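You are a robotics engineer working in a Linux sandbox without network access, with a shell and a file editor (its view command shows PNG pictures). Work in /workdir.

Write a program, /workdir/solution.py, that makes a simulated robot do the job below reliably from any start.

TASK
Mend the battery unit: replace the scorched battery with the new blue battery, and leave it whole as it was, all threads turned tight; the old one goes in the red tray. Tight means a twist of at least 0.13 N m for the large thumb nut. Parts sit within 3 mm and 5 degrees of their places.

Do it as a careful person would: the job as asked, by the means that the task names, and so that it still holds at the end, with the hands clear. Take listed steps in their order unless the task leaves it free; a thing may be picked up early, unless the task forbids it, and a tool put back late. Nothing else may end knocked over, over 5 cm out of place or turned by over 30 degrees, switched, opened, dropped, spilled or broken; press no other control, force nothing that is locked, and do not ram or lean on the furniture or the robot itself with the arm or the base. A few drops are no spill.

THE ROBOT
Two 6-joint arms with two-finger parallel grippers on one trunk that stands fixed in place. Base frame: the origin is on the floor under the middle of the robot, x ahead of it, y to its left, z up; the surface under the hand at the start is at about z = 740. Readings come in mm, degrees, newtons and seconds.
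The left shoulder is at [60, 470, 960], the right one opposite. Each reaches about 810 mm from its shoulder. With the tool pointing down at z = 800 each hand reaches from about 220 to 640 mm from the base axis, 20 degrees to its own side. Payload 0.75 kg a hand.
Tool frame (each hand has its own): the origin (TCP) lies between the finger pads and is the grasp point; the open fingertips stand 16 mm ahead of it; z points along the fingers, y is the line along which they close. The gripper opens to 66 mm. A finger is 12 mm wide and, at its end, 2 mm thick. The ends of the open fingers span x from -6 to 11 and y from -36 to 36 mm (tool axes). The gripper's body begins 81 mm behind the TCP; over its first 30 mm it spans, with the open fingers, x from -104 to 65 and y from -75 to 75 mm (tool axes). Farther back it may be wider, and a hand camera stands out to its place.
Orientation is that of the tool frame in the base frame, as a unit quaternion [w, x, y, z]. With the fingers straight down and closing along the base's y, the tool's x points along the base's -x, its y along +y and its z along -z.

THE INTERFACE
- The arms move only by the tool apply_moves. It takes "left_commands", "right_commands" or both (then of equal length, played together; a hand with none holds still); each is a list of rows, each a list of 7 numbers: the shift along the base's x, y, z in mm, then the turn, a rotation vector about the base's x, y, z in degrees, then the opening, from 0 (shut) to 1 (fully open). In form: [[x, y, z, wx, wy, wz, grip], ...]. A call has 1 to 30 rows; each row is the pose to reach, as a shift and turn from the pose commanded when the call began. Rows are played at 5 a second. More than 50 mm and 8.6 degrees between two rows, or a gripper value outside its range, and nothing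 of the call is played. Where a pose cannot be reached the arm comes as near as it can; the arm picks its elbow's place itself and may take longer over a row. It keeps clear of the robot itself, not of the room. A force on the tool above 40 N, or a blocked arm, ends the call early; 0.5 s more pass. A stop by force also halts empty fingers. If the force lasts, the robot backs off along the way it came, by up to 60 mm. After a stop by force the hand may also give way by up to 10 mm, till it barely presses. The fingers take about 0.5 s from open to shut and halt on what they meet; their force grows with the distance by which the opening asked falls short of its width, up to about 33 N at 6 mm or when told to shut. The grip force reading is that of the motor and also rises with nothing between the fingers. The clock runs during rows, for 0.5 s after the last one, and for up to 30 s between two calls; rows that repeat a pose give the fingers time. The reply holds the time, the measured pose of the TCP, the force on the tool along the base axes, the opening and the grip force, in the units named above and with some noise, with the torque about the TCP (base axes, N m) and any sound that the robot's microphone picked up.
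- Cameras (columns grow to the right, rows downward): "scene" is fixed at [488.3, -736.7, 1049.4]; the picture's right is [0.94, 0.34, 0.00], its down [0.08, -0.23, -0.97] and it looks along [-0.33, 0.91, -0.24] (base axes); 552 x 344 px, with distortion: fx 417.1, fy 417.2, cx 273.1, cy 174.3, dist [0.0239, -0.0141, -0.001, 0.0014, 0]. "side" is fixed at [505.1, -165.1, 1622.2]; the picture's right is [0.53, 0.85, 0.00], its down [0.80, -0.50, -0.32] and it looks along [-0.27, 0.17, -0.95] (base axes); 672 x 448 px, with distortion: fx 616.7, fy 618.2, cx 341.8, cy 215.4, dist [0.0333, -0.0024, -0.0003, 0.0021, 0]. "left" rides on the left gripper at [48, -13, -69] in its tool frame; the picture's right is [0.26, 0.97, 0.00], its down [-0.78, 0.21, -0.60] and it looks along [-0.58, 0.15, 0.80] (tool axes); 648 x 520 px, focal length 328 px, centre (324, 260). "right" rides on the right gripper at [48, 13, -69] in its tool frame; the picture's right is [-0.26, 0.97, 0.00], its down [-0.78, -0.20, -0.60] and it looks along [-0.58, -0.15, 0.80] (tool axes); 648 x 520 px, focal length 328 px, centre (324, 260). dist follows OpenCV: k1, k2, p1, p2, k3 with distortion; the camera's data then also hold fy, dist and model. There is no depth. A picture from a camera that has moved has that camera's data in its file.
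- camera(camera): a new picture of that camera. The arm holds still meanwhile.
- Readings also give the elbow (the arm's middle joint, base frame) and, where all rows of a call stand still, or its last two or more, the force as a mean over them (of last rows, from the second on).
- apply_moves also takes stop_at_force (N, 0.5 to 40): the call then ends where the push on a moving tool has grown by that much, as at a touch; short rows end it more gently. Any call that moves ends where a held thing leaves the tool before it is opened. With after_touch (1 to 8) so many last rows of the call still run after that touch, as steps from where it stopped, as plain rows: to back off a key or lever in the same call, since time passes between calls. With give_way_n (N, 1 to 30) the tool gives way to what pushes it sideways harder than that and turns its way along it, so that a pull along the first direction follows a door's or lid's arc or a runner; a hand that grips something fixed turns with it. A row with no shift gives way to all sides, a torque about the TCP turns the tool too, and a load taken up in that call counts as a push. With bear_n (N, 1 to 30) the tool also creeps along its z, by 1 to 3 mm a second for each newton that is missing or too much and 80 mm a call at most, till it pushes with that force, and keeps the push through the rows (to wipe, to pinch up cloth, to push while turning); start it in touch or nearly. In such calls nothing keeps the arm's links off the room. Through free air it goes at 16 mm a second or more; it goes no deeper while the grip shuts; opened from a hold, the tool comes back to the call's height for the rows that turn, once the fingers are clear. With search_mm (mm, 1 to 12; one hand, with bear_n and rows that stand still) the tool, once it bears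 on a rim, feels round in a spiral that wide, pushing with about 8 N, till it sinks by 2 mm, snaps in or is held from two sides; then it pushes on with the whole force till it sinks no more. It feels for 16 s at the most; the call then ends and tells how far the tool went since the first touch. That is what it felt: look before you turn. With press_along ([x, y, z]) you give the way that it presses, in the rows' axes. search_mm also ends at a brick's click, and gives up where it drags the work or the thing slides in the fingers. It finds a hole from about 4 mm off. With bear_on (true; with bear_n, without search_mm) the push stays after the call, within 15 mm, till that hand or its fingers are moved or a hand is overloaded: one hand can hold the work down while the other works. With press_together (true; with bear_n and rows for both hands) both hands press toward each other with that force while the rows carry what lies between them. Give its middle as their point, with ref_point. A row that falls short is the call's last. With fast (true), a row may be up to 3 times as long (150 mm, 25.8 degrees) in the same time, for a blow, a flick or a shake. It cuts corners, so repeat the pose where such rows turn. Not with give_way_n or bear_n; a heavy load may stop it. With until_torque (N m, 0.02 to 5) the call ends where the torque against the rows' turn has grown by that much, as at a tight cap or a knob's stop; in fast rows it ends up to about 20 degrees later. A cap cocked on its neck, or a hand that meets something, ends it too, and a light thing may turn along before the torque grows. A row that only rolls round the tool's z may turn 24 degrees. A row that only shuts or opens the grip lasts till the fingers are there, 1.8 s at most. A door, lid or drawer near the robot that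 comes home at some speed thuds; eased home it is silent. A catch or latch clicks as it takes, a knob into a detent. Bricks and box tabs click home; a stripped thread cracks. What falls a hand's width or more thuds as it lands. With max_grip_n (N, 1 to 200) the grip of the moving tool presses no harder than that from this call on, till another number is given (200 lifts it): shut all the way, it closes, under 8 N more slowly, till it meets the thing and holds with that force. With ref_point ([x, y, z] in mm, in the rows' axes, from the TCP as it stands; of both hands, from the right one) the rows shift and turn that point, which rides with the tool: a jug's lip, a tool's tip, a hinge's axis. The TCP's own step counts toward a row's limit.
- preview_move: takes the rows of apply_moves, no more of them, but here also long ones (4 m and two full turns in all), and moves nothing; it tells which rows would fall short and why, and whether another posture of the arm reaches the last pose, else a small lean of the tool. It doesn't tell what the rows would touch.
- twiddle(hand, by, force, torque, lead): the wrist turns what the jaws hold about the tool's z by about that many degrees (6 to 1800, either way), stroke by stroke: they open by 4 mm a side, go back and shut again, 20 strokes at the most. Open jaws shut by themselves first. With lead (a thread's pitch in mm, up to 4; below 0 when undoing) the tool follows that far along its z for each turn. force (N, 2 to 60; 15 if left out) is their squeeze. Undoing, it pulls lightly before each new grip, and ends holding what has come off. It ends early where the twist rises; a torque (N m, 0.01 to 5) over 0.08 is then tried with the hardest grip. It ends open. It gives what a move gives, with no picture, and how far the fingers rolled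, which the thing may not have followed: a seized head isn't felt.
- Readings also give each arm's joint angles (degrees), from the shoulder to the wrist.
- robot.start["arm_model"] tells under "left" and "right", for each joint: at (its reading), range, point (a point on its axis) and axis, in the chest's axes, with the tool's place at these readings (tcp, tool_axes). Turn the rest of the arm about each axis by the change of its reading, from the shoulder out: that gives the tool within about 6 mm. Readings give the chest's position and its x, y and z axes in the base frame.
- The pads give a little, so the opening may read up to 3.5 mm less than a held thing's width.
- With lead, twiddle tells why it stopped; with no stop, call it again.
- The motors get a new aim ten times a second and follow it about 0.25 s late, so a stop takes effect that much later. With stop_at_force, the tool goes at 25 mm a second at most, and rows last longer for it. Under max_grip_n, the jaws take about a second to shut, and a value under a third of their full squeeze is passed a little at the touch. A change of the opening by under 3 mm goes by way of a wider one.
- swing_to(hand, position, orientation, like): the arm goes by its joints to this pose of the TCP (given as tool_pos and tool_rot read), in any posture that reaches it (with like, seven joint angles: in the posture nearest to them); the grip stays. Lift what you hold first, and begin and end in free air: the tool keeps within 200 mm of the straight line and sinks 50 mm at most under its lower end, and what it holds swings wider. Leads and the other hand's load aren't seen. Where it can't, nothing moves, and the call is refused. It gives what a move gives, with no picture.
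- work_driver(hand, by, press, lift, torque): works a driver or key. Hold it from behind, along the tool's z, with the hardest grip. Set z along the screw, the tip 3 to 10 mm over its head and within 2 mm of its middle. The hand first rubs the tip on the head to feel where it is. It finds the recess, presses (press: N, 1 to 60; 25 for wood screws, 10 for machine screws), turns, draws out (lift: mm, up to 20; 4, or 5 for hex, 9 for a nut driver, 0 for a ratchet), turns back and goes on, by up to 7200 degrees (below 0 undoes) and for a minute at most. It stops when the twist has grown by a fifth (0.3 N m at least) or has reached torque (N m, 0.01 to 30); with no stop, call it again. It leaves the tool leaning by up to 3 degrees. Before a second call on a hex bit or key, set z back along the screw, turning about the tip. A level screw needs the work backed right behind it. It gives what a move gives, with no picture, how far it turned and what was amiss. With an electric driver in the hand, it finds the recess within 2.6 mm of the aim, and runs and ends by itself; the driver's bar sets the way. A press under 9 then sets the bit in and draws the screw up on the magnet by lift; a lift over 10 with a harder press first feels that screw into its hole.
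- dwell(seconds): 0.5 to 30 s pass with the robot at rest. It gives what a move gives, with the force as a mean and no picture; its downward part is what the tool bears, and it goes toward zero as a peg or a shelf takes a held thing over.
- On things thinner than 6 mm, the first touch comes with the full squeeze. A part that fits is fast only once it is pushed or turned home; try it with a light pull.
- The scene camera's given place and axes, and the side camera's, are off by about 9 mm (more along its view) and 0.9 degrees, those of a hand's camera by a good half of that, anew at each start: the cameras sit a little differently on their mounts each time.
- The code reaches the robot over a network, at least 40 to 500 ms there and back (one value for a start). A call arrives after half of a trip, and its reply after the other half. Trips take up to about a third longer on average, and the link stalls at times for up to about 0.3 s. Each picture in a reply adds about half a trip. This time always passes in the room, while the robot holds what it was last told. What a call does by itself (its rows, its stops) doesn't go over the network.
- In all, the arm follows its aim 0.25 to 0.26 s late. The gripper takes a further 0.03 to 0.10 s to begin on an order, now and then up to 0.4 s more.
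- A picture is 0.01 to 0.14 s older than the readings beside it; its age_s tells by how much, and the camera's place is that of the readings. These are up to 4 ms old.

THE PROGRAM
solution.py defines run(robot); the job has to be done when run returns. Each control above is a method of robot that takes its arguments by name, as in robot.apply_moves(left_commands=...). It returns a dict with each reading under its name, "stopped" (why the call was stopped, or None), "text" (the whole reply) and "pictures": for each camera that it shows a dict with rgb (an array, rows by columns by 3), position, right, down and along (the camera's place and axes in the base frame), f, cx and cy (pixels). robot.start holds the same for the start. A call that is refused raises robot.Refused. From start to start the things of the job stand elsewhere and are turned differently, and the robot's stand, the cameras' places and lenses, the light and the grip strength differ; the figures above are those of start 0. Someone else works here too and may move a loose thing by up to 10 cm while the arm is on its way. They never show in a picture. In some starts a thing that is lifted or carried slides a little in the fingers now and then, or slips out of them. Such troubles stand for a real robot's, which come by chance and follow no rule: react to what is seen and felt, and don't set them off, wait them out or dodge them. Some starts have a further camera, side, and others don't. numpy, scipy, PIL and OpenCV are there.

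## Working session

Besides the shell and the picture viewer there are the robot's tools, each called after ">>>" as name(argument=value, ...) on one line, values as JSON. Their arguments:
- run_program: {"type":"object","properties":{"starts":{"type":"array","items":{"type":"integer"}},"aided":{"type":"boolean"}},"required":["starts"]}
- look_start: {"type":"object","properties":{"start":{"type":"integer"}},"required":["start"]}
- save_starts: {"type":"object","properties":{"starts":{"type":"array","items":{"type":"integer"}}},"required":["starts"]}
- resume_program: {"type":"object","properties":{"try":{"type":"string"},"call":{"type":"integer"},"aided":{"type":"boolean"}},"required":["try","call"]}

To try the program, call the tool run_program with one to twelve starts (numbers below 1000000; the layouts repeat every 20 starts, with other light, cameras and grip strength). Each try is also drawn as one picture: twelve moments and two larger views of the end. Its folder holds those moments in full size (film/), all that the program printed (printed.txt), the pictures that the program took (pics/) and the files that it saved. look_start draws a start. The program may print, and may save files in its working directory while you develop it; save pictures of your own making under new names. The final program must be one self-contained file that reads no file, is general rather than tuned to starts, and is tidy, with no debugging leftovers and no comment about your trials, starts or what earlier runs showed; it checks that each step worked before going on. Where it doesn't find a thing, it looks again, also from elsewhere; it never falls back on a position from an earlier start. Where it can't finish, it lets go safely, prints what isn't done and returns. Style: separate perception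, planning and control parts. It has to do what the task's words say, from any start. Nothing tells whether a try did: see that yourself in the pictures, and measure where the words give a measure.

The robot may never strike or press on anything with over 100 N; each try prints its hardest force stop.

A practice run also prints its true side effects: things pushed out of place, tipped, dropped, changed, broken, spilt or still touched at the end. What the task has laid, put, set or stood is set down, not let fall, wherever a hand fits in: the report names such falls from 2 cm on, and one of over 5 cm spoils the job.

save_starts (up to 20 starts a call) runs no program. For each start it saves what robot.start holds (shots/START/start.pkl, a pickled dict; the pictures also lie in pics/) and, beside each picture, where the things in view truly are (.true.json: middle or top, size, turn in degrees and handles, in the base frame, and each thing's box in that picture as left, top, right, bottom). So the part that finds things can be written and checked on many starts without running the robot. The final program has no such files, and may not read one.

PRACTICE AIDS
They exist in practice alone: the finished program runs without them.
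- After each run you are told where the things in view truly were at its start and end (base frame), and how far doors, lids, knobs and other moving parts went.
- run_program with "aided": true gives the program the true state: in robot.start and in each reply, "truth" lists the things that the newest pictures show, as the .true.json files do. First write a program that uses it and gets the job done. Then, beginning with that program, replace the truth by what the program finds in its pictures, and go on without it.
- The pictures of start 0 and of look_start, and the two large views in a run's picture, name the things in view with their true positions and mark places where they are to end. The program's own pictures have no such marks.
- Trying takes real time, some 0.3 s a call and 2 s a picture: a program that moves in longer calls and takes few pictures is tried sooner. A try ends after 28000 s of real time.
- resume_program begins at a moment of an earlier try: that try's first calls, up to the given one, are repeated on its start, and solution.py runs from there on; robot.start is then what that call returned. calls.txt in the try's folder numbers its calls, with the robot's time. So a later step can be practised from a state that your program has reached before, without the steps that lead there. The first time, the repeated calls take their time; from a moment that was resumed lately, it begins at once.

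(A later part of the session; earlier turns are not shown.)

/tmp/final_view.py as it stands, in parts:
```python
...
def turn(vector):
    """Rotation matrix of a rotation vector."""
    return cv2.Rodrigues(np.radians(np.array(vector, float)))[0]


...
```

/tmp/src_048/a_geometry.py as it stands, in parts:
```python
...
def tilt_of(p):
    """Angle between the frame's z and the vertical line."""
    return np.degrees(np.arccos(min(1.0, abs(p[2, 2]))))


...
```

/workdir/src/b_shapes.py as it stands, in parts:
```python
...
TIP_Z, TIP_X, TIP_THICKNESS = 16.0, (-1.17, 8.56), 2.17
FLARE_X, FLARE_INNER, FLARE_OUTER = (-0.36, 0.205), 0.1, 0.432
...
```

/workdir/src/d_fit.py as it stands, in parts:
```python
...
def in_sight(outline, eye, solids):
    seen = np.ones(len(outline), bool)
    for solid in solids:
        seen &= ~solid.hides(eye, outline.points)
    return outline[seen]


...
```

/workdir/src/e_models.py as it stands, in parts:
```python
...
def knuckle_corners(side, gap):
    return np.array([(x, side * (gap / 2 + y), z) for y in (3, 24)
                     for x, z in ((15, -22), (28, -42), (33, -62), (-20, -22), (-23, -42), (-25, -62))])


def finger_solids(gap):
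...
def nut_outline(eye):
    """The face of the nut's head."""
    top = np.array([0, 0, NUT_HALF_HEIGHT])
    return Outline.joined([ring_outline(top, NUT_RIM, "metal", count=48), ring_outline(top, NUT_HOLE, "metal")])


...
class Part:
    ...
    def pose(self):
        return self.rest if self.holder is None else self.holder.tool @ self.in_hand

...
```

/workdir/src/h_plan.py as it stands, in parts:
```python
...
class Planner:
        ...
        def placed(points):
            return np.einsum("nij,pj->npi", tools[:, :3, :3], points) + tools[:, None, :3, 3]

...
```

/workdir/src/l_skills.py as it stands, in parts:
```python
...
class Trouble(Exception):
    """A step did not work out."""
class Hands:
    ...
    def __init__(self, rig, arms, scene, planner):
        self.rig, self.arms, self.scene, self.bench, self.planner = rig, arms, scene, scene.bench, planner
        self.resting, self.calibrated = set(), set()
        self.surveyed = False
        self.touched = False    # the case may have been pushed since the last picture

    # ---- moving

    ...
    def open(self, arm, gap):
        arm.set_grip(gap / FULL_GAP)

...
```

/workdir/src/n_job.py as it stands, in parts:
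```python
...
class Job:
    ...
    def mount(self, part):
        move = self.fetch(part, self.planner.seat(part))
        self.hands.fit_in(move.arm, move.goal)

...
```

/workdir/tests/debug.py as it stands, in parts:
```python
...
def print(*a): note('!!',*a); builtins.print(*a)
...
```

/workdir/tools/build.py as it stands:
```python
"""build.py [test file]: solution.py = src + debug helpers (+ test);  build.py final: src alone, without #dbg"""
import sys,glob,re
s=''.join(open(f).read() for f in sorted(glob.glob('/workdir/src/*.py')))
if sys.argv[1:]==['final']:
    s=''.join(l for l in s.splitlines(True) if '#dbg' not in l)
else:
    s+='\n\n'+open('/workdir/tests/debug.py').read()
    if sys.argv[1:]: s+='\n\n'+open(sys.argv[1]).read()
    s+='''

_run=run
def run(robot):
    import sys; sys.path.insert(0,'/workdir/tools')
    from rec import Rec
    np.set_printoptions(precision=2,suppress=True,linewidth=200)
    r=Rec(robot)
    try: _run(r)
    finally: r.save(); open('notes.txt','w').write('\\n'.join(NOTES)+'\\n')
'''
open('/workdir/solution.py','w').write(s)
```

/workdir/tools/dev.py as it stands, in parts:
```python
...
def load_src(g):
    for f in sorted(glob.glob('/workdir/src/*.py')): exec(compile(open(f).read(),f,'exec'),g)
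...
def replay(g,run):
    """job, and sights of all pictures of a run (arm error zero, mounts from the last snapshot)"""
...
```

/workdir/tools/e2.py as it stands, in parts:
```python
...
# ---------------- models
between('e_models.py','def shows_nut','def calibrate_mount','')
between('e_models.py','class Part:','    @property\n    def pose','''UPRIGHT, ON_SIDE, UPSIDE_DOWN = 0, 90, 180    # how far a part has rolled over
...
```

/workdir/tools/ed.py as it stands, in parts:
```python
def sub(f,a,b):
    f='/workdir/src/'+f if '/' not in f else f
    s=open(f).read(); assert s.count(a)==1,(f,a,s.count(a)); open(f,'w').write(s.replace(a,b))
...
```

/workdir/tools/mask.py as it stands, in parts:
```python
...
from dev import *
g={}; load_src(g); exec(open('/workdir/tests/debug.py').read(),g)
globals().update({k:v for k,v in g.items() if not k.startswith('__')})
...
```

View /workdir/view/a.jpg

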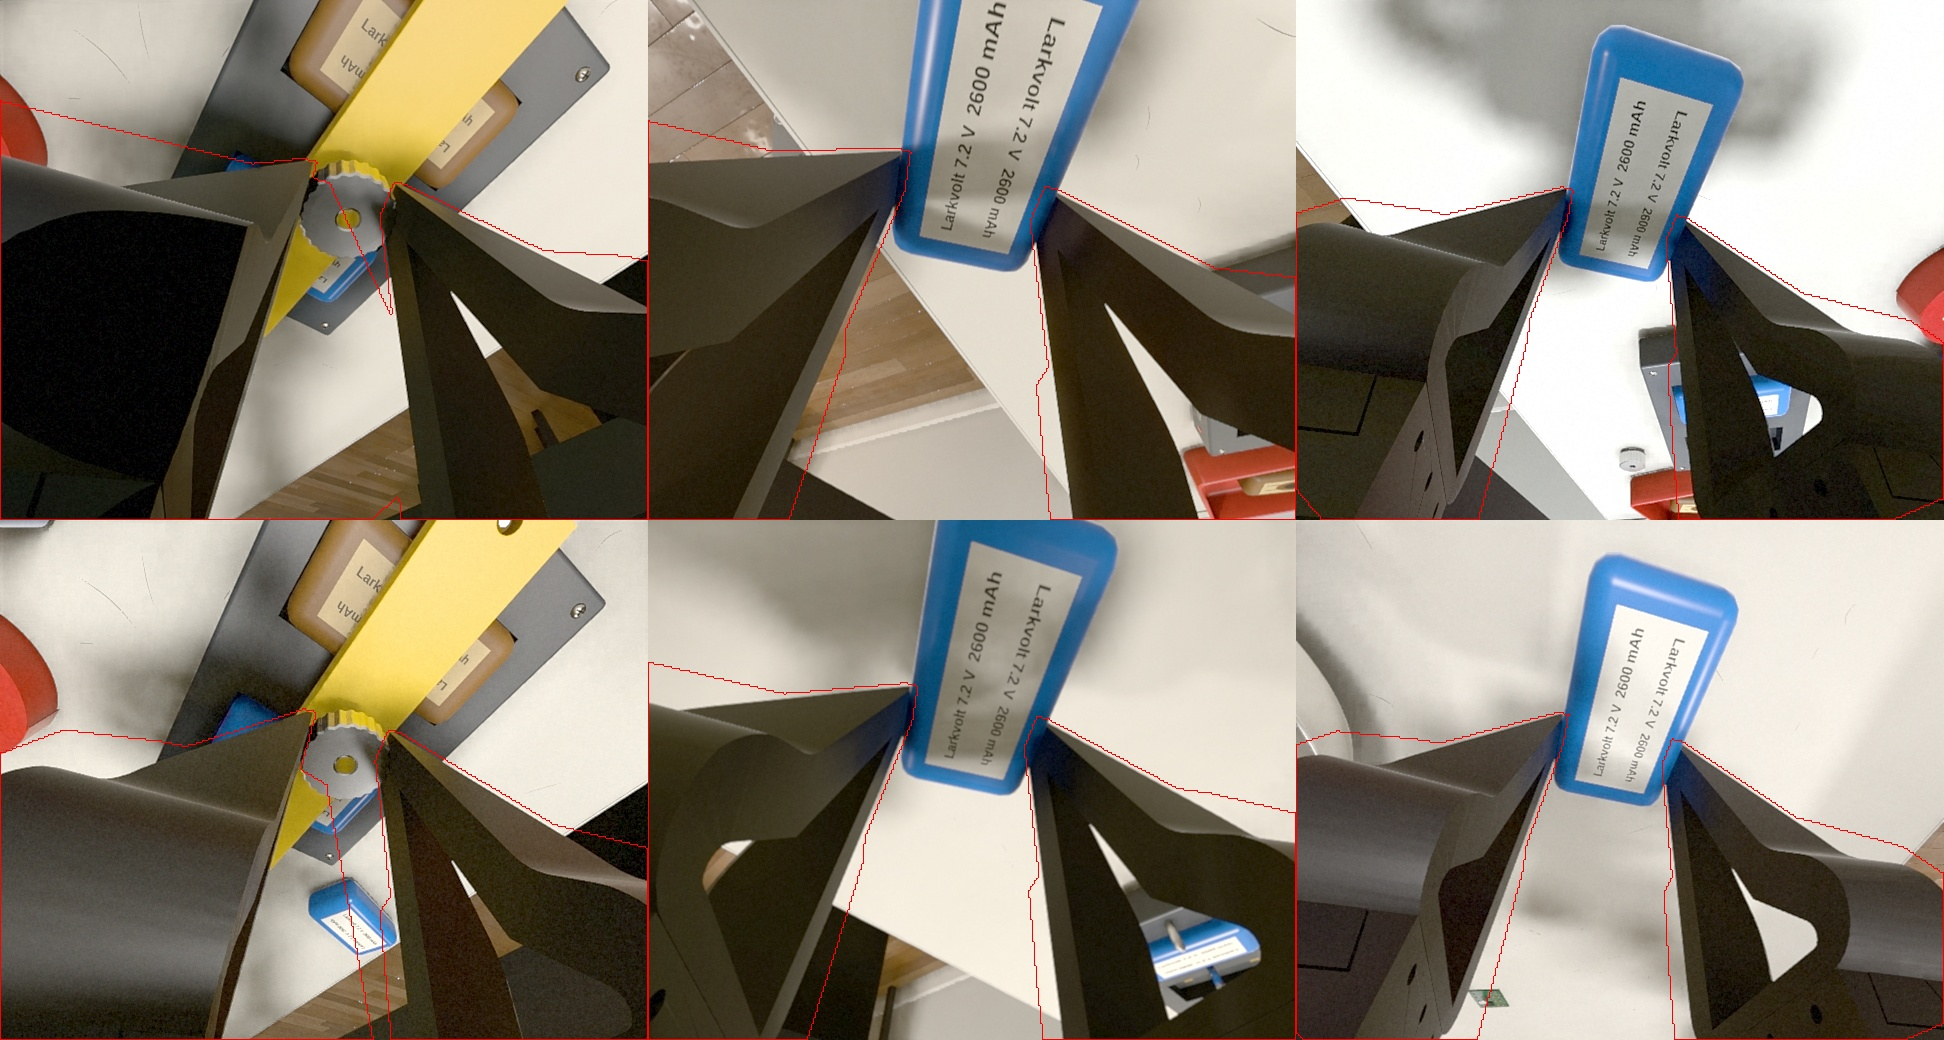

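```bash
cd /workdir/tools && python3 - <<'E'
from ed import *
sub('e_models.py','''    return np.array([(x, side * (gap / 2 + y), z) for y in (3, 24)
                     for x, z in ((15, -22), (28, -42), (33, -62), (-20, -22), (-23, -42), (-25, -62))])''',
'''    profile = ((15, -22), (28, -42), (33, -62), (-20, -22), (-23, -42), (-25, -62))
    return np.array([(x, side * (gap / 2 + y), z) for x, z in profile for y in (FLARE_INNER * (TIP_Z - z) + 0.5, 24)])''')
E
sed -n 55,85p ../src/h_plan.py; python3 mask.py 21.5 058_start30 058_start49 048_start28 047_start13 058_start44 047_start7
```

```text
    def _fingertips(self, part, back=0.0):
        return np.array([finger_corner(side, self.grip(part).opening, back, near, True)
                         for near in (0, 1) for side in (-1, 1)])

    def _cost(self, arm, part, tools):
        """How ill each of these tool poses suits the arm when it works on the part."""
        def placed(points):
            return np.einsum("nij,pj->npi", tools[:, :3, :3], points) + tools[:, None, :3, 3]

        def strikes(points, margin, depth):
            return (BENCH + self.scene.tops(points, margin, skip=part) > points[..., 2] + depth).any(1)

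        spare, roll, off_platform = arm.spare_reach(tools), np.abs(arm.roll_at(tools)), platform_clearance(tools)
        tilt = np.degrees(np.arccos(np.clip(-tools[:, 2, 2], -1, 1)))
        corners = placed(HAND_CORNERS)
        knuckles = placed(np.concatenate([knuckle_corners(side, self.grip(part).opening) for side in (-1, 1)]))
        blocked = (strikes(placed(self._fingertips(part)), 2.0, 5.0) | strikes(knuckles, 5.0, -2.0)
                   | (spare < 2) | arm.shoulder_spent(tools))
        grazing = strikes(placed(self._fingertips(part, 16)), 0.0, 0.0)
        low_over_clutter = (self.bench.cluttered(corners) * np.maximum(BENCH + 140 - corners[..., 2], 0)).sum(1)
        at_bulk = ((self.bench.headroom(knuckles) < 5) & (knuckles[..., 2] < BENCH + 140)).any(1)
        cost = (2 * np.maximum(50 - spare, 0) + self.STRETCHED * (spare < 20) + 0.5 * np.maximum(roll - 120, 0)
                + 2 * tilt + self.BLOCKED * blocked + 60 * grazing + low_over_clutter / 2
                + self.STRETCHED * (ramp(off_platform, 16, 0) + at_bulk))
        if tilt.max() > 10:
            cost += self.BLOCKED / 2 * strikes(np.concatenate([corners, knuckles], 1), 30.0, -12.0)
        for miss in self.misses:
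            near = np.linalg.norm(tools[:, :3, 3] - miss[:3, 3], axis=1) < 12
            cost += self.BLOCKED / 2 * (near & (np.abs(tools - miss)[:, :3, :3].max((1, 2)) < 0.4))
        return np.where((spare < -15) | (roll > self.MOST_ROLL) | (tilt > 38) | (off_platform < 3), np.inf, cost)

058_start30 (1.0, 94) [ 38.35 -16.48 -64.96]
058_start49 (14.700000000000003, 188) [ 38.53  -9.69 -62.24]
048_start28 (14.700000000000003, 142) [ 55.44 -14.32 -79.47]
047_start13 (0.8999999999999986, 87) [ 46.65 -18.5  -66.13]
058_start44 (14.700000000000003, 159) [ 44.19 -11.4  -70.71]
047_start7 (14.5, 143) [ 56.64 -13.62 -78.57]
```

View /workdir/view/a.jpg

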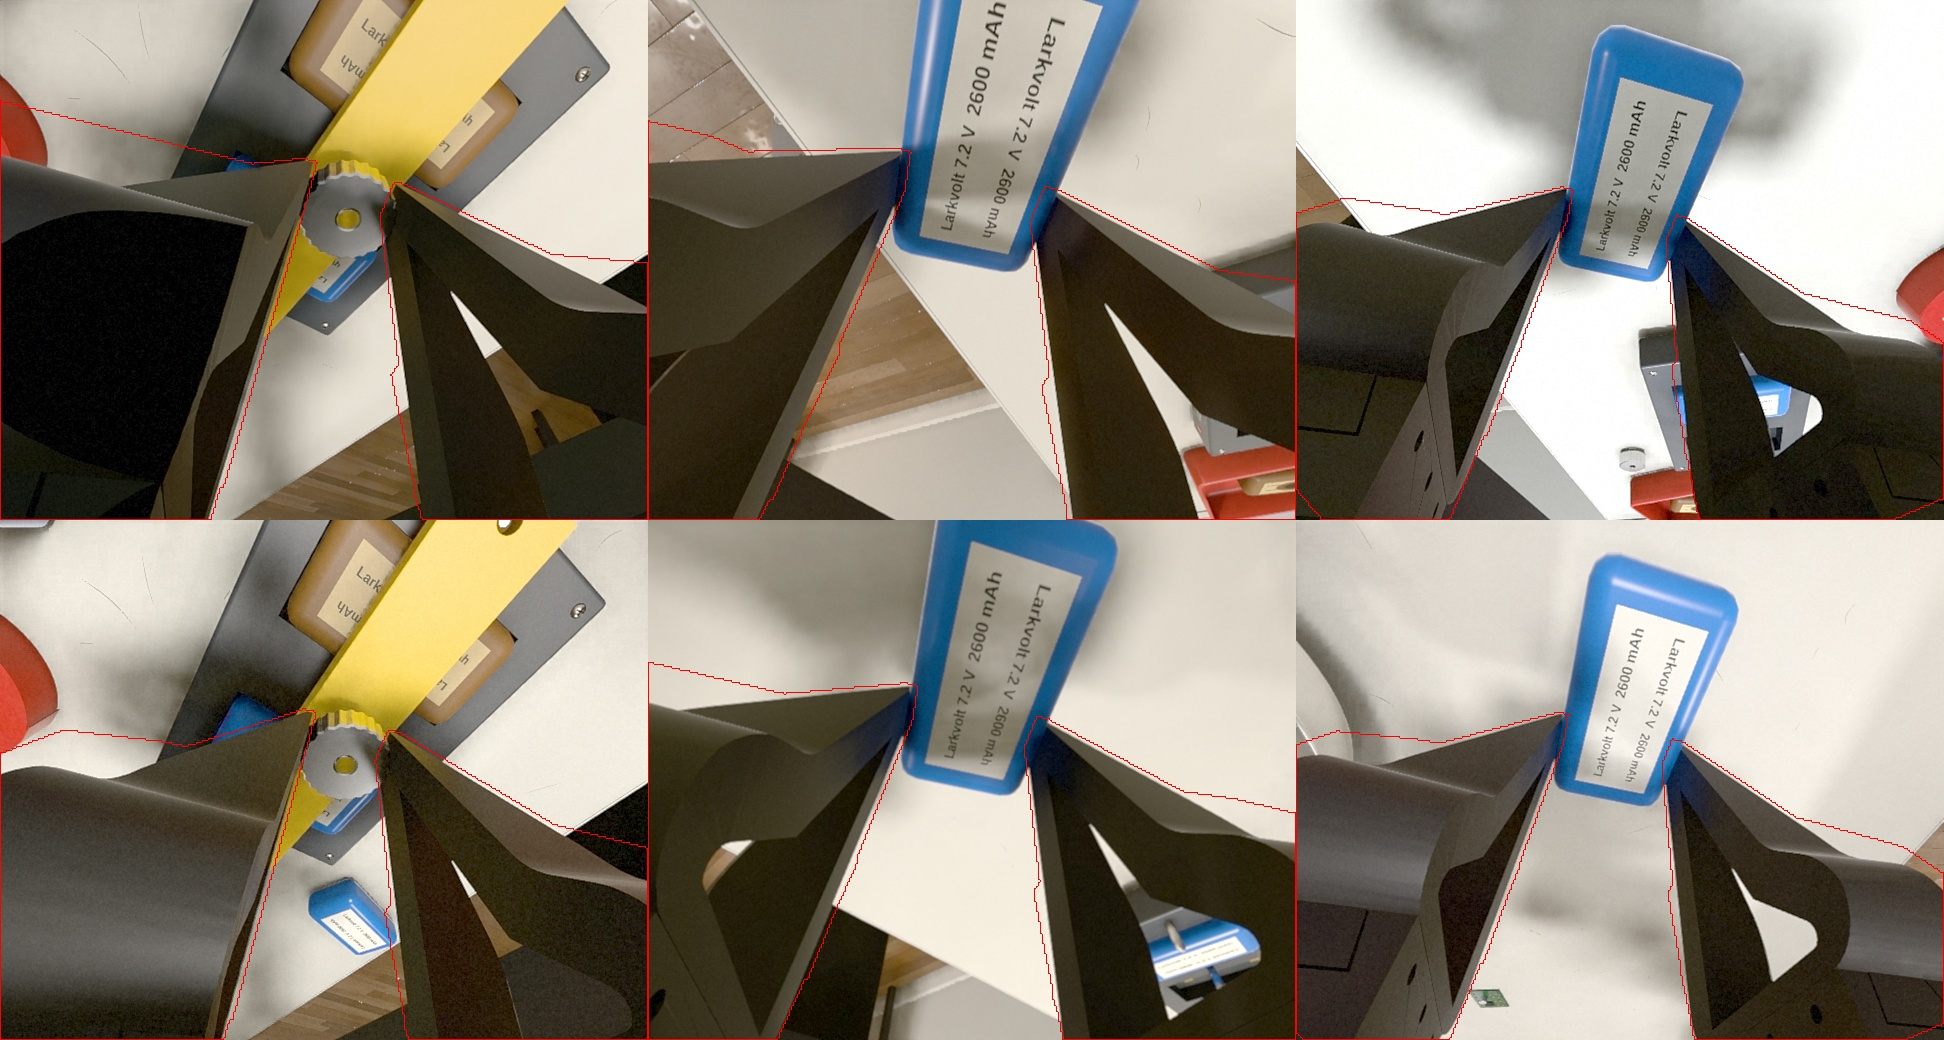

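```bash
cd /workdir/tools && cat > /tmp/q.py <<'E'
import sys; sys.path.insert(0,'/workdir/tools')
from dev import *
import re
g={}; load_src(g); exec(open('/workdir/tests/debug.py').read(),g)
globals().update({k:v for k,v in g.items() if not k.startswith('__')})
M=[]
for f in glob.glob('/workdir/runs/0[3-5]*/notes.txt'):
    for l in open(f):
        if l.startswith('mount'):
            M.append(tuple(np.round(np.array(l.split('[')[1].split(']')[0].split(),float)[:3],0)))
M=np.array(sorted(set(M))); print(len(M),M.std(0),np.abs(M).max(0))
job,S,L=replay(g,'/workdir/runs/058_start30')
R=S[252].arm.mount[:3,:3]; rng=np.random.default_rng(0); n=[]
sol=finger_solids(21.1)
for k in range(3000):
    eye=np.array([48,-13,-69])+R@(rng.normal(size=3)*M.std(0))
    o=nut_outline(eye).placed(pose((2.5,0,13)) @ pose(rotation=turn((180,0,0))))
    n.append(len(in_sight(o,eye,sol)))
print(np.percentile(n,[0.1,0.3,1,3,10,50]))
E
python3 /tmp/q.py; grep -n "sits_well\|\.misses" ../src/*.py; sed -n 148,190p ../src/e_models.py
```

```text
51 [2.91 3.15 6.29] [ 8.  7. 15.]
[43. 45. 48. 50. 50. 50.]
../src/e_models.py:134:        self.sits_well = False   # it was last seen about square in the fingers
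../src/f_scene.py:445:        part.sits_well = seen is not None and tilt_of(part.in_hand) < 12
../src/h_plan.py:33:        self.misses = []    # tool poses at which a grasp has failed
../src/h_plan.py:81:        for miss in self.misses:
../src/l_skills.py:191:            self.planner.misses.append(target)
../src/l_skills.py:382:        if not part.sits_well:
    @property
    def blocks(self):
        return self._blocks or [Block((0, 0), self.half[:2], self.half[2])]

    def outline(self, eye):
        return self._outline(carry(inverse(self.body), eye)).placed(self.body)

    @property
    def pose(self):
        return self.rest if self.holder is None else self.holder.tool @ self.in_hand

    def put(self, p, mounted=False, perched=False):
        self.rest, self.known, self.mounted, self.perched, self.holder = p, True, mounted, perched, None

    def attach(self, arm):
        self.in_hand = inverse(arm.tool) @ self.pose
        self.in_hand[1, 3] = 0.0
        self.holder, self.mounted, self.perched = arm, False, False

    def lose(self):
        self.rest, self.known, self.mounted, self.holder = self.pose, False, False, None


def case_part():
    body = Solid.box(CASE_HALF).placed(pose((0, 0, DECK - CASE_HALF[2])))
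    blocks = [Block((0, 0), CASE_HALF[:2], DECK), Block((0, 0), np.full(2, STUD_RADIUS), STUD_TOP)]
    blocks += [Block((0, y), np.full(2, PIN_RADIUS), PIN_TOP) for y in (-PIN_Y, PIN_Y)]
    return Part("case", CASE_HALF, case_outline, body, [Band("dark", 1, -99, -3), Band("dark", -1, 10, 18)], blocks)


def battery_part(name, colour):
    ball = unit([(x, y, z) for x in (-1, 0, 1) for y in (-1, 0, 1) for z in (-1, 0, 1) if x or y or z])
    solid = Solid(ball, np.abs(ball) @ (BATTERY_HALF - BATTERY_ROUNDING) + BATTERY_ROUNDING)
    bands = [Band(colour, 1, -7, -1), Band("labelled" if colour == "blue" else colour, 1, -99, -9),
             Band(colour, -1, 7, 14)]
    return Part(name, BATTERY_HALF, lambda eye: battery_outline(eye, colour), solid, bands, rounding=BATTERY_ROUNDING,
                hinge=(1, 0, 0), ways=[(UPSIDE_DOWN, 0), (ON_SIDE, 0), (ON_SIDE, 180)])


def bar_part():
    return Part("clamp bar", BAR_HALF, bar_outline, Solid.box(BAR_HALF),
                [Band("yellow", 1, -99, -1), Band("yellow", -1, 5, 12)], ways=[(ON_SIDE, 0)])
```

```bash
cd /workdir/tools && python3 - <<'E'
from ed import *
sub('e_models.py',"        self.sits_well = False   # it was last seen about square in the fingers\n","        self.made_out = False    # the last picture showed how it sits in the fingers\n")
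sub('f_scene.py',"        part.sits_well = seen is not None and tilt_of(part.in_hand) < 12\n","        part.made_out = seen is not None\n")
sub('l_skills.py','''        if not part.sits_well:
            raise Trouble(f"the {part.name} hangs askew in the fingers")
''','''        self.unclear[part] = 0 if part.made_out else self.unclear[part] + 1
        if tilt_of(part.in_hand) > 12 or self.unclear[part] in (1, 2):    # after two fresh grips, go by feel
            raise Trouble(f"the {part.name} may hang askew in the fingers")
''')
sub('l_skills.py','''        self.surveyed = False
        self.touched = False    # the case may have been pushed since the last picture
''','''        self.surveyed = False
        self.touched = False        # the case may have been pushed since the last picture
        self.unclear = Counter()    # how often in a row a part couldn't be made out in the fingers
''')
E
cat ../tests/debug.py; grep -n "def tilt_of" -A4 ../src/a_geometry.py; cd .. && python3 tools/build.py && for s in 32 33 35 44 49; do echo == $s; bash tools/sh.sh 058_start$s | grep -v "^fetch\|^   \|^in hand\|^at \|^pull\|^case rise" | cut -c1-200| head -70; done | head -230
```

```text
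import pickle,builtins
NOTES=[]
def _fmt(a):
    if isinstance(a,(float,np.floating)): return '%.2f'%a
    if isinstance(a,tuple): return '('+' '.join(map(_fmt,a))+')'
    return str(a)
def note(*a): NOTES.append(' '.join(map(_fmt,a)))
def print(*a): note('!!',*a); builtins.print(*a)
_PK=('lying','rest','known','mounted','perched','in_hand','sits_well'); _AK=('mount','error','sag','lead','aim','grip')
def snapshot(job):
    r=job.hands.rig.robot; h=job.hands
    S=dict(start={k:v for k,v in getattr(job,'first',r.start).items() if k!='pictures'},arms=[{k:getattr(a,k) for k in _AK} for a in job.arms],
        parts=[({k:getattr(p,k) for k in _PK},p.holder and p.holder.side) for p in job.scene.parts],bare=h.bench.bare,clutter=h.bench.clutter,
        resting=[a.side for a in h.resting],calibrated=[a.side for a in h.calibrated],surveyed=h.surveyed,cov=job.scene.registration.covariance)
    pickle.dump(S,open('snap_%d.pkl'%(len(r.log)-1),'wb'))
def restore(robot,f):
    S=pickle.load(open(f,'rb')); now=robot.start; robot.start=S['start']; job=Job(robot); job.first=S['start']; h=job.hands; h.rig.readings=now
    A={a.side:a for a in job.arms}
    for a,d in zip(job.arms,S['arms']): a.__dict__.update(d)
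    for p,(d,s) in zip(job.scene.parts,S['parts']): p.__dict__.update(d); p.holder=A.get(s)
    h.bench.bare,h.bench.clutter,h.surveyed=S['bare'],S['clutter'],S['surveyed']; h.resting={A[s] for s in S['resting']}; h.calibrated={A[s] for s in S['calibrated']}
    h.bench.front=h.bench.grid[np.argmax(h.bench.bare.mean(1)>0.3*h.bench.bare.mean(1).max()),0,0]
    job.scene.registration.covariance=S['cov']; job.scene.registration.looked_from={a:a.tool for a in job.arms}
    return job

def _attempt(job,name,step):
    for k in range(6):
        try:
            if k: job.free_hands(); job.find_parts()
            note('==',name,k,'call',len(job.hands.rig.robot.log)-1); step(); return True
        except job.troubles as t: print(name,t)
    return False
Job.attempt=_attempt; Job.find_again=Job.find_parts
82:def tilt_of(p):
83-    """Angle between the frame's z and the vertical line."""
84-    return np.degrees(np.arccos(min(1.0, abs(p[2, 2]))))
85-
86-
== 32
== take off the thumb nut call 17 t 24.00
rise 0.21; 0.87; 1.66; 2.21; 2.86; 3.81; 4.39;
park thumb nut [-10. 140.   6.] -90.20 71.69
down thumb nut 0.05 0.05
== take off the clamp bar call 95 t 174.30
park clamp bar [-40. 310.   5.] -30.17 134.49
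down clamp bar -0.85 -0.85
== lay the scorched battery in the tray call 113 t 209.40
down scorched battery -0.62 -0.62
== put in the new battery call 136 t 256.20
line up [-0.09 -0.01 -0.32 -0.63  0.33  0.15]
pass 9.60 (0 0 0) ([-0.23  0.37  4.91] 0.31 0.01)
home 4.00 ([0.07 0.21 4.91] 0.31 0.41)
seated ([-0.1   0.07  0.28] 0.67 0.29)
== put on the clamp bar call 161 t 307.40
line up [-0.27  0.4  -1.42 -0.1  -0.7  -0.04]
pass 17.00 (0 0 0) ([-0.24  0.06  9.65] 0.42 0.09)
pass 8.00 (0 0 0) ([-0.78  0.12  0.53] 0.42 -0.03)
home 0.00 ([-0.17 -0.62  0.33] 0.23 -0.03)
seated ([-0.1  -0.75  0.02] 0.52 0.07)
== put on the thumb nut call 185 t 351.90
!! Trying to put on the thumb nut: the thumb nut isn't where it was.
call 189
inspect left thumb nut [331.09 206.3  746.  ] call 198
== put on the thumb nut call 198 t 382.50
line up [ 0.13 -0.09 -0.62  0.17 -0.08  0.01]
on stud [ 0.66 -1.03  3.95]
== turn the thumb nut tight call 223 t 435.70
rise 3.84; 3.25; 2.41; 1.72; 0.86; 0.39; -60 0.06 0.09 22.70; -75 0.08 0.12 21.10; -80 0.16 0.21 21.10; -0.39; 160 0.14 0.20 22.70; 153 -0.08 -0.01 22.10; 142 0.18 0.21 21.10; 136 0.16 0.28 21.10; 130
!! The thumb nut is tight at about 0.26 N m.
!! The battery unit is mended.
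== 33
== take off the thumb nut call 17 t 23.50
rise 0.53; 1.09; 1.82; 2.46; 3.23; 3.69;
rise 4.51;
park thumb nut [  0. 140.   6.] -90.00 73.34
down thumb nut -0.46 -0.46
== take off the clamp bar call 92 t 171.60
park clamp bar [ 30. 210.   5.] 30.22 88.48
down clamp bar 1.10 0.81
== lay the scorched battery in the tray call 110 t 206.30
down scorched battery -0.08 -0.18
== put in the new battery call 135 t 255.00
line up [ 0.82 -0.59  0.91 -1.25  0.23 -0.2 ]
pass 9.60 (0 0 0) ([-0.1  -0.24  4.14] 0.28 -0.02)
home 3.67 ([ 0.03 -0.27  4.05] 0.07 0.15)
seated ([-0.05  0.13  0.11] 0.35 0.02)
== put on the clamp bar call 166 t 315.90
line up [ 0.25  0.04 -0.22 -0.21 -0.31  0.03]
pass 17.00 (0 0 0) ([-1.18 -0.41  9.62] 0.29 -0.15)
pass 8.00 (0 0 0) ([-1.09 -0.41  1.85] 0.22 -0.17)
home 0.00 ([-0.5  -1.31  0.15] 0.22 -0.17)
seated ([-0.29 -0.38  0.63] 0.79 0.10)
== put on the thumb nut call 187 t 355.40
line up [-0.33 -0.65 -1.03 -0.32  0.29 -0.11]
on stud [0.49 0.59 4.7 ]
== turn the thumb nut tight call 217 t 415.70
rise 3.35; 2.72; 1.50; 1.09; 0.39; -0.36; -59 0.09 0.18 22.80; -0.99; 161 0.15 0.18 22.80; 155 0.13 0.23 22.80; 149 0.17 0.30 22.80; 144 0.25 0.33 22.80; 138 0.25 0.40 22.80; -1.48;
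!! The thumb nut is tight at about 0.25 N m.
!! The battery unit is mended.
== 35
== take off the thumb nut call 17 t 27.60
rise 0.44; 0.87; 1.77; 2.09; 2.81; 3.49; 4.27;
park thumb nut [-40. 220.   6.] 0.09 109.22
down thumb nut -1.65 -1.65
== take off the clamp bar call 93 t 189.60
park clamp bar [-10. 280.   5.] 60.42 118.35
down clamp bar -1.62 -1.63
== lay the scorched battery in the tray call 114 t 236.70
down scorched battery -0.07 -0.17
== put in the new battery call 139 t 289.40
line up [ 0.07 -0.06  1.79 -0.66  0.3  -0.17]
pass 9.60 (0 0 0) ([-0.61  0.49  2.77] 0.32 0.01)
home 1.87 ([-0.51  0.34  2.52] 0.20 0.02)
seated ([-0.03  0.07  0.26] 0.51 0.23)
== put on the clamp bar call 166 t 348.10
line up [-0.61 -0.13 -2.26 -0.23 -0.39 -0.25]
pass 17.00 (0 0 0) ([-1.01  0.32  8.09] 0.33 0.08)
pass 8.00 (0 0 0) ([-0.79  0.08  1.28] 0.24 -0.03)
home 0.00 ([-0.51 -0.36 -0.01] 0.18 -0.04)
seated ([-0.16  0.16  0.04] 0.67 0.06)
== put on the thumb nut call 196 t 409.80
line up [ 0.34  0.16  0.26 -0.1  -0.17  0.06]
on stud [0.13 0.66 4.35]
== turn the thumb nut tight call 220 t 467.70
rise 3.79; 3.28; 2.89; 2.17; 76 0.06 0.07 21.30; 60 -0.06 -0.04 21.30; 1.37; 0.53; -29 0.07 0.13 22.90; -44 0.12 0.19 22.90; 0.17; 154 0.15 0.21 21.40; 148 0.17 0.21 21.40; 142 0.17 0.25 21.40; 136 0.
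!! The thumb nut is tight at about 0.29 N m.
!! The battery unit is mended.
== 44
== take off the thumb nut call 17 t 28.00
rise -0.07; 0.77; 1.54; 2.71; 3.58; 4.21; 5.62;
rise 5.87;
park thumb nut [-100.  -20.    6.] -89.98 674.75
down thumb nut -1.03 -1.03
== take off the clamp bar call 107 t 218.20
park clamp bar [-110. -140.    5.] -0.82 146.65
down clamp bar -0.25 -0.25
== lay the scorched battery in the tray call 126 t 259.60
down scorched battery -0.10 -0.19
== put in the new battery call 145 t 303.00
park new battery [-110.    60.     9.5] 92.53 94.78
down new battery 0.88 0.98
line up [-0.06 -0.88  3.25 -0.07  0.05 -0.19]
pass 9.60 (0 0 0) ([-0.5  -0.8   4.48] 0.28 0.02)
home 4.02 ([ 0.1  -0.27  4.58] 0.28 0.11)
seated ([ 0.3   0.01 -0.18] 0.26 -0.31)
== put on the clamp bar call 198 t 425.00
line up [-0.23 -0.3   0.57  0.12 -0.26  0.16]
pass 17.00 (0 0 0) ([-0.73 -0.3  10.9 ] 0.13 -0.17)
pass 8.00 (0 0 0) ([-0.37  0.    0.89] 0.11 -0.07)
home 0.00 ([0.79 0.66 0.05] 0.16 -0.13)
seated ([ 0.1  -0.66  0.1 ] 0.15 -0.09)
== put on the thumb nut call 222 t 477.90
line up [ 0.57  0.43  0.2   0.09  0.02 -0.06]
on stud [-0.59 -0.6   5.24]
== turn the thumb nut tight call 245 t 535.00
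rise 4.88; 4.50; 4.06; 3.25; 2.83; 2.40; -104 0.14 0.19 21.30; 1.53; 160 0.23 0.23 21.30; 154 0.25 0.28 21.30; 149 0.30 0.32 21.30; 1.35;
!! The thumb nut is tight at about 0.30 N m.
!! The battery unit is mended.
== 49
== take off the thumb nut call 17 t 26.90
rise -0.04; 0.71; 1.51; 2.34; 3.25; 3.90; 4.79;
park thumb nut [-100.  -40.    6.] -89.99 687.91
down thumb nut -0.52 -0.52
== take off the clamp bar call 93 t 187.30
stopped stopped in row 11 (right hand): the held thing left the tool; the commanded pose is now the measured one 0.00
!! Trying to take off the clamp bar: the clamp bar has slipped out of the fingers.
call 101
inspect right clamp bar [472.75 -38.37 768.6 ] call 110
== take off the clamp bar call 110 t 224.90
park clamp bar [-110. -160.    5.] -0.28 668.66
stopped stopped in row 12 (right hand): the held thing left the tool; the commanded pose is now the measured one 0.00
!! Trying to take off the clamp bar: the clamp bar has slipped out of the fingers.
call 124
inspect right clamp bar [ 399.52 -101.39  768.6 ] call 133
== take off the clamp bar call 133 t 281.10
park clamp bar [-110. -160.    5.] -0.17 670.02
down clamp bar -0.71 -0.72
== lay the scorched battery in the tray call 154 t 344.60
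down scorched battery 0.66 0.15
== put in the new battery call 176 t 389.20
park new battery [-110.    30.     9.5] -9.00 99.94
down new battery 1.62 1.57
line up [-0.14  0.12 -0.85 -0.6  -0.57 -0.06]
pass 9.60 (0 0 0) ([ 0.02 -0.05  5.31] 0.69 0.02)
home 4.70 ([0.43 0.35 5.21] 0.69 0.02)
seated ([-0.18  0.01 -0.52] 0.53 0.26)
== put on the clamp bar call 225 t 498.80
line up [ 0.14  0.07 -1.59 -0.67 -0.52  0.07]
pass 17.00 (0 0 0) ([-0.83 -0.11  9.35] 0.44 -0.07)
pass 8.00 (0 0 0) ([0.02 0.85 3.39] 0.54 -0.07)
home 0.00 ([ 0.14  0.66 -0.  ] 0.60 -0.08)
seated ([ 0.09  0.84 -0.  ] 0.66 -0.04)
== put on the thumb nut call 252 t 552.80
line up [ 0.28 -0.31  1.41 -0.13 -0.52  0.08]
on stud [0.3  0.19 4.77]
== turn the thumb nut tight call 279 t 618.20
rise 4.48; 4.21; 3.54; 2.71; 2.03; 60 0.07 0.07 22.80; 46 0.04 0.04 22.80; 1.28; -59 0.13 0.20 21.40; 0.73; 160 0.13 0.22 21.40; 154 0.17 0.22 21.40; 149 0.20 0.22 21.40; 143 0.29 0.33 21.40; 137 0.32
!! The thumb nut is tight at about 0.32 N m.
!! The battery unit is mended.
```

```bash
cd /workdir && sed -i "s/'sits_well'/'made_out'/" tests/debug.py && python3 tools/build.py
```

```text
(no output)
```

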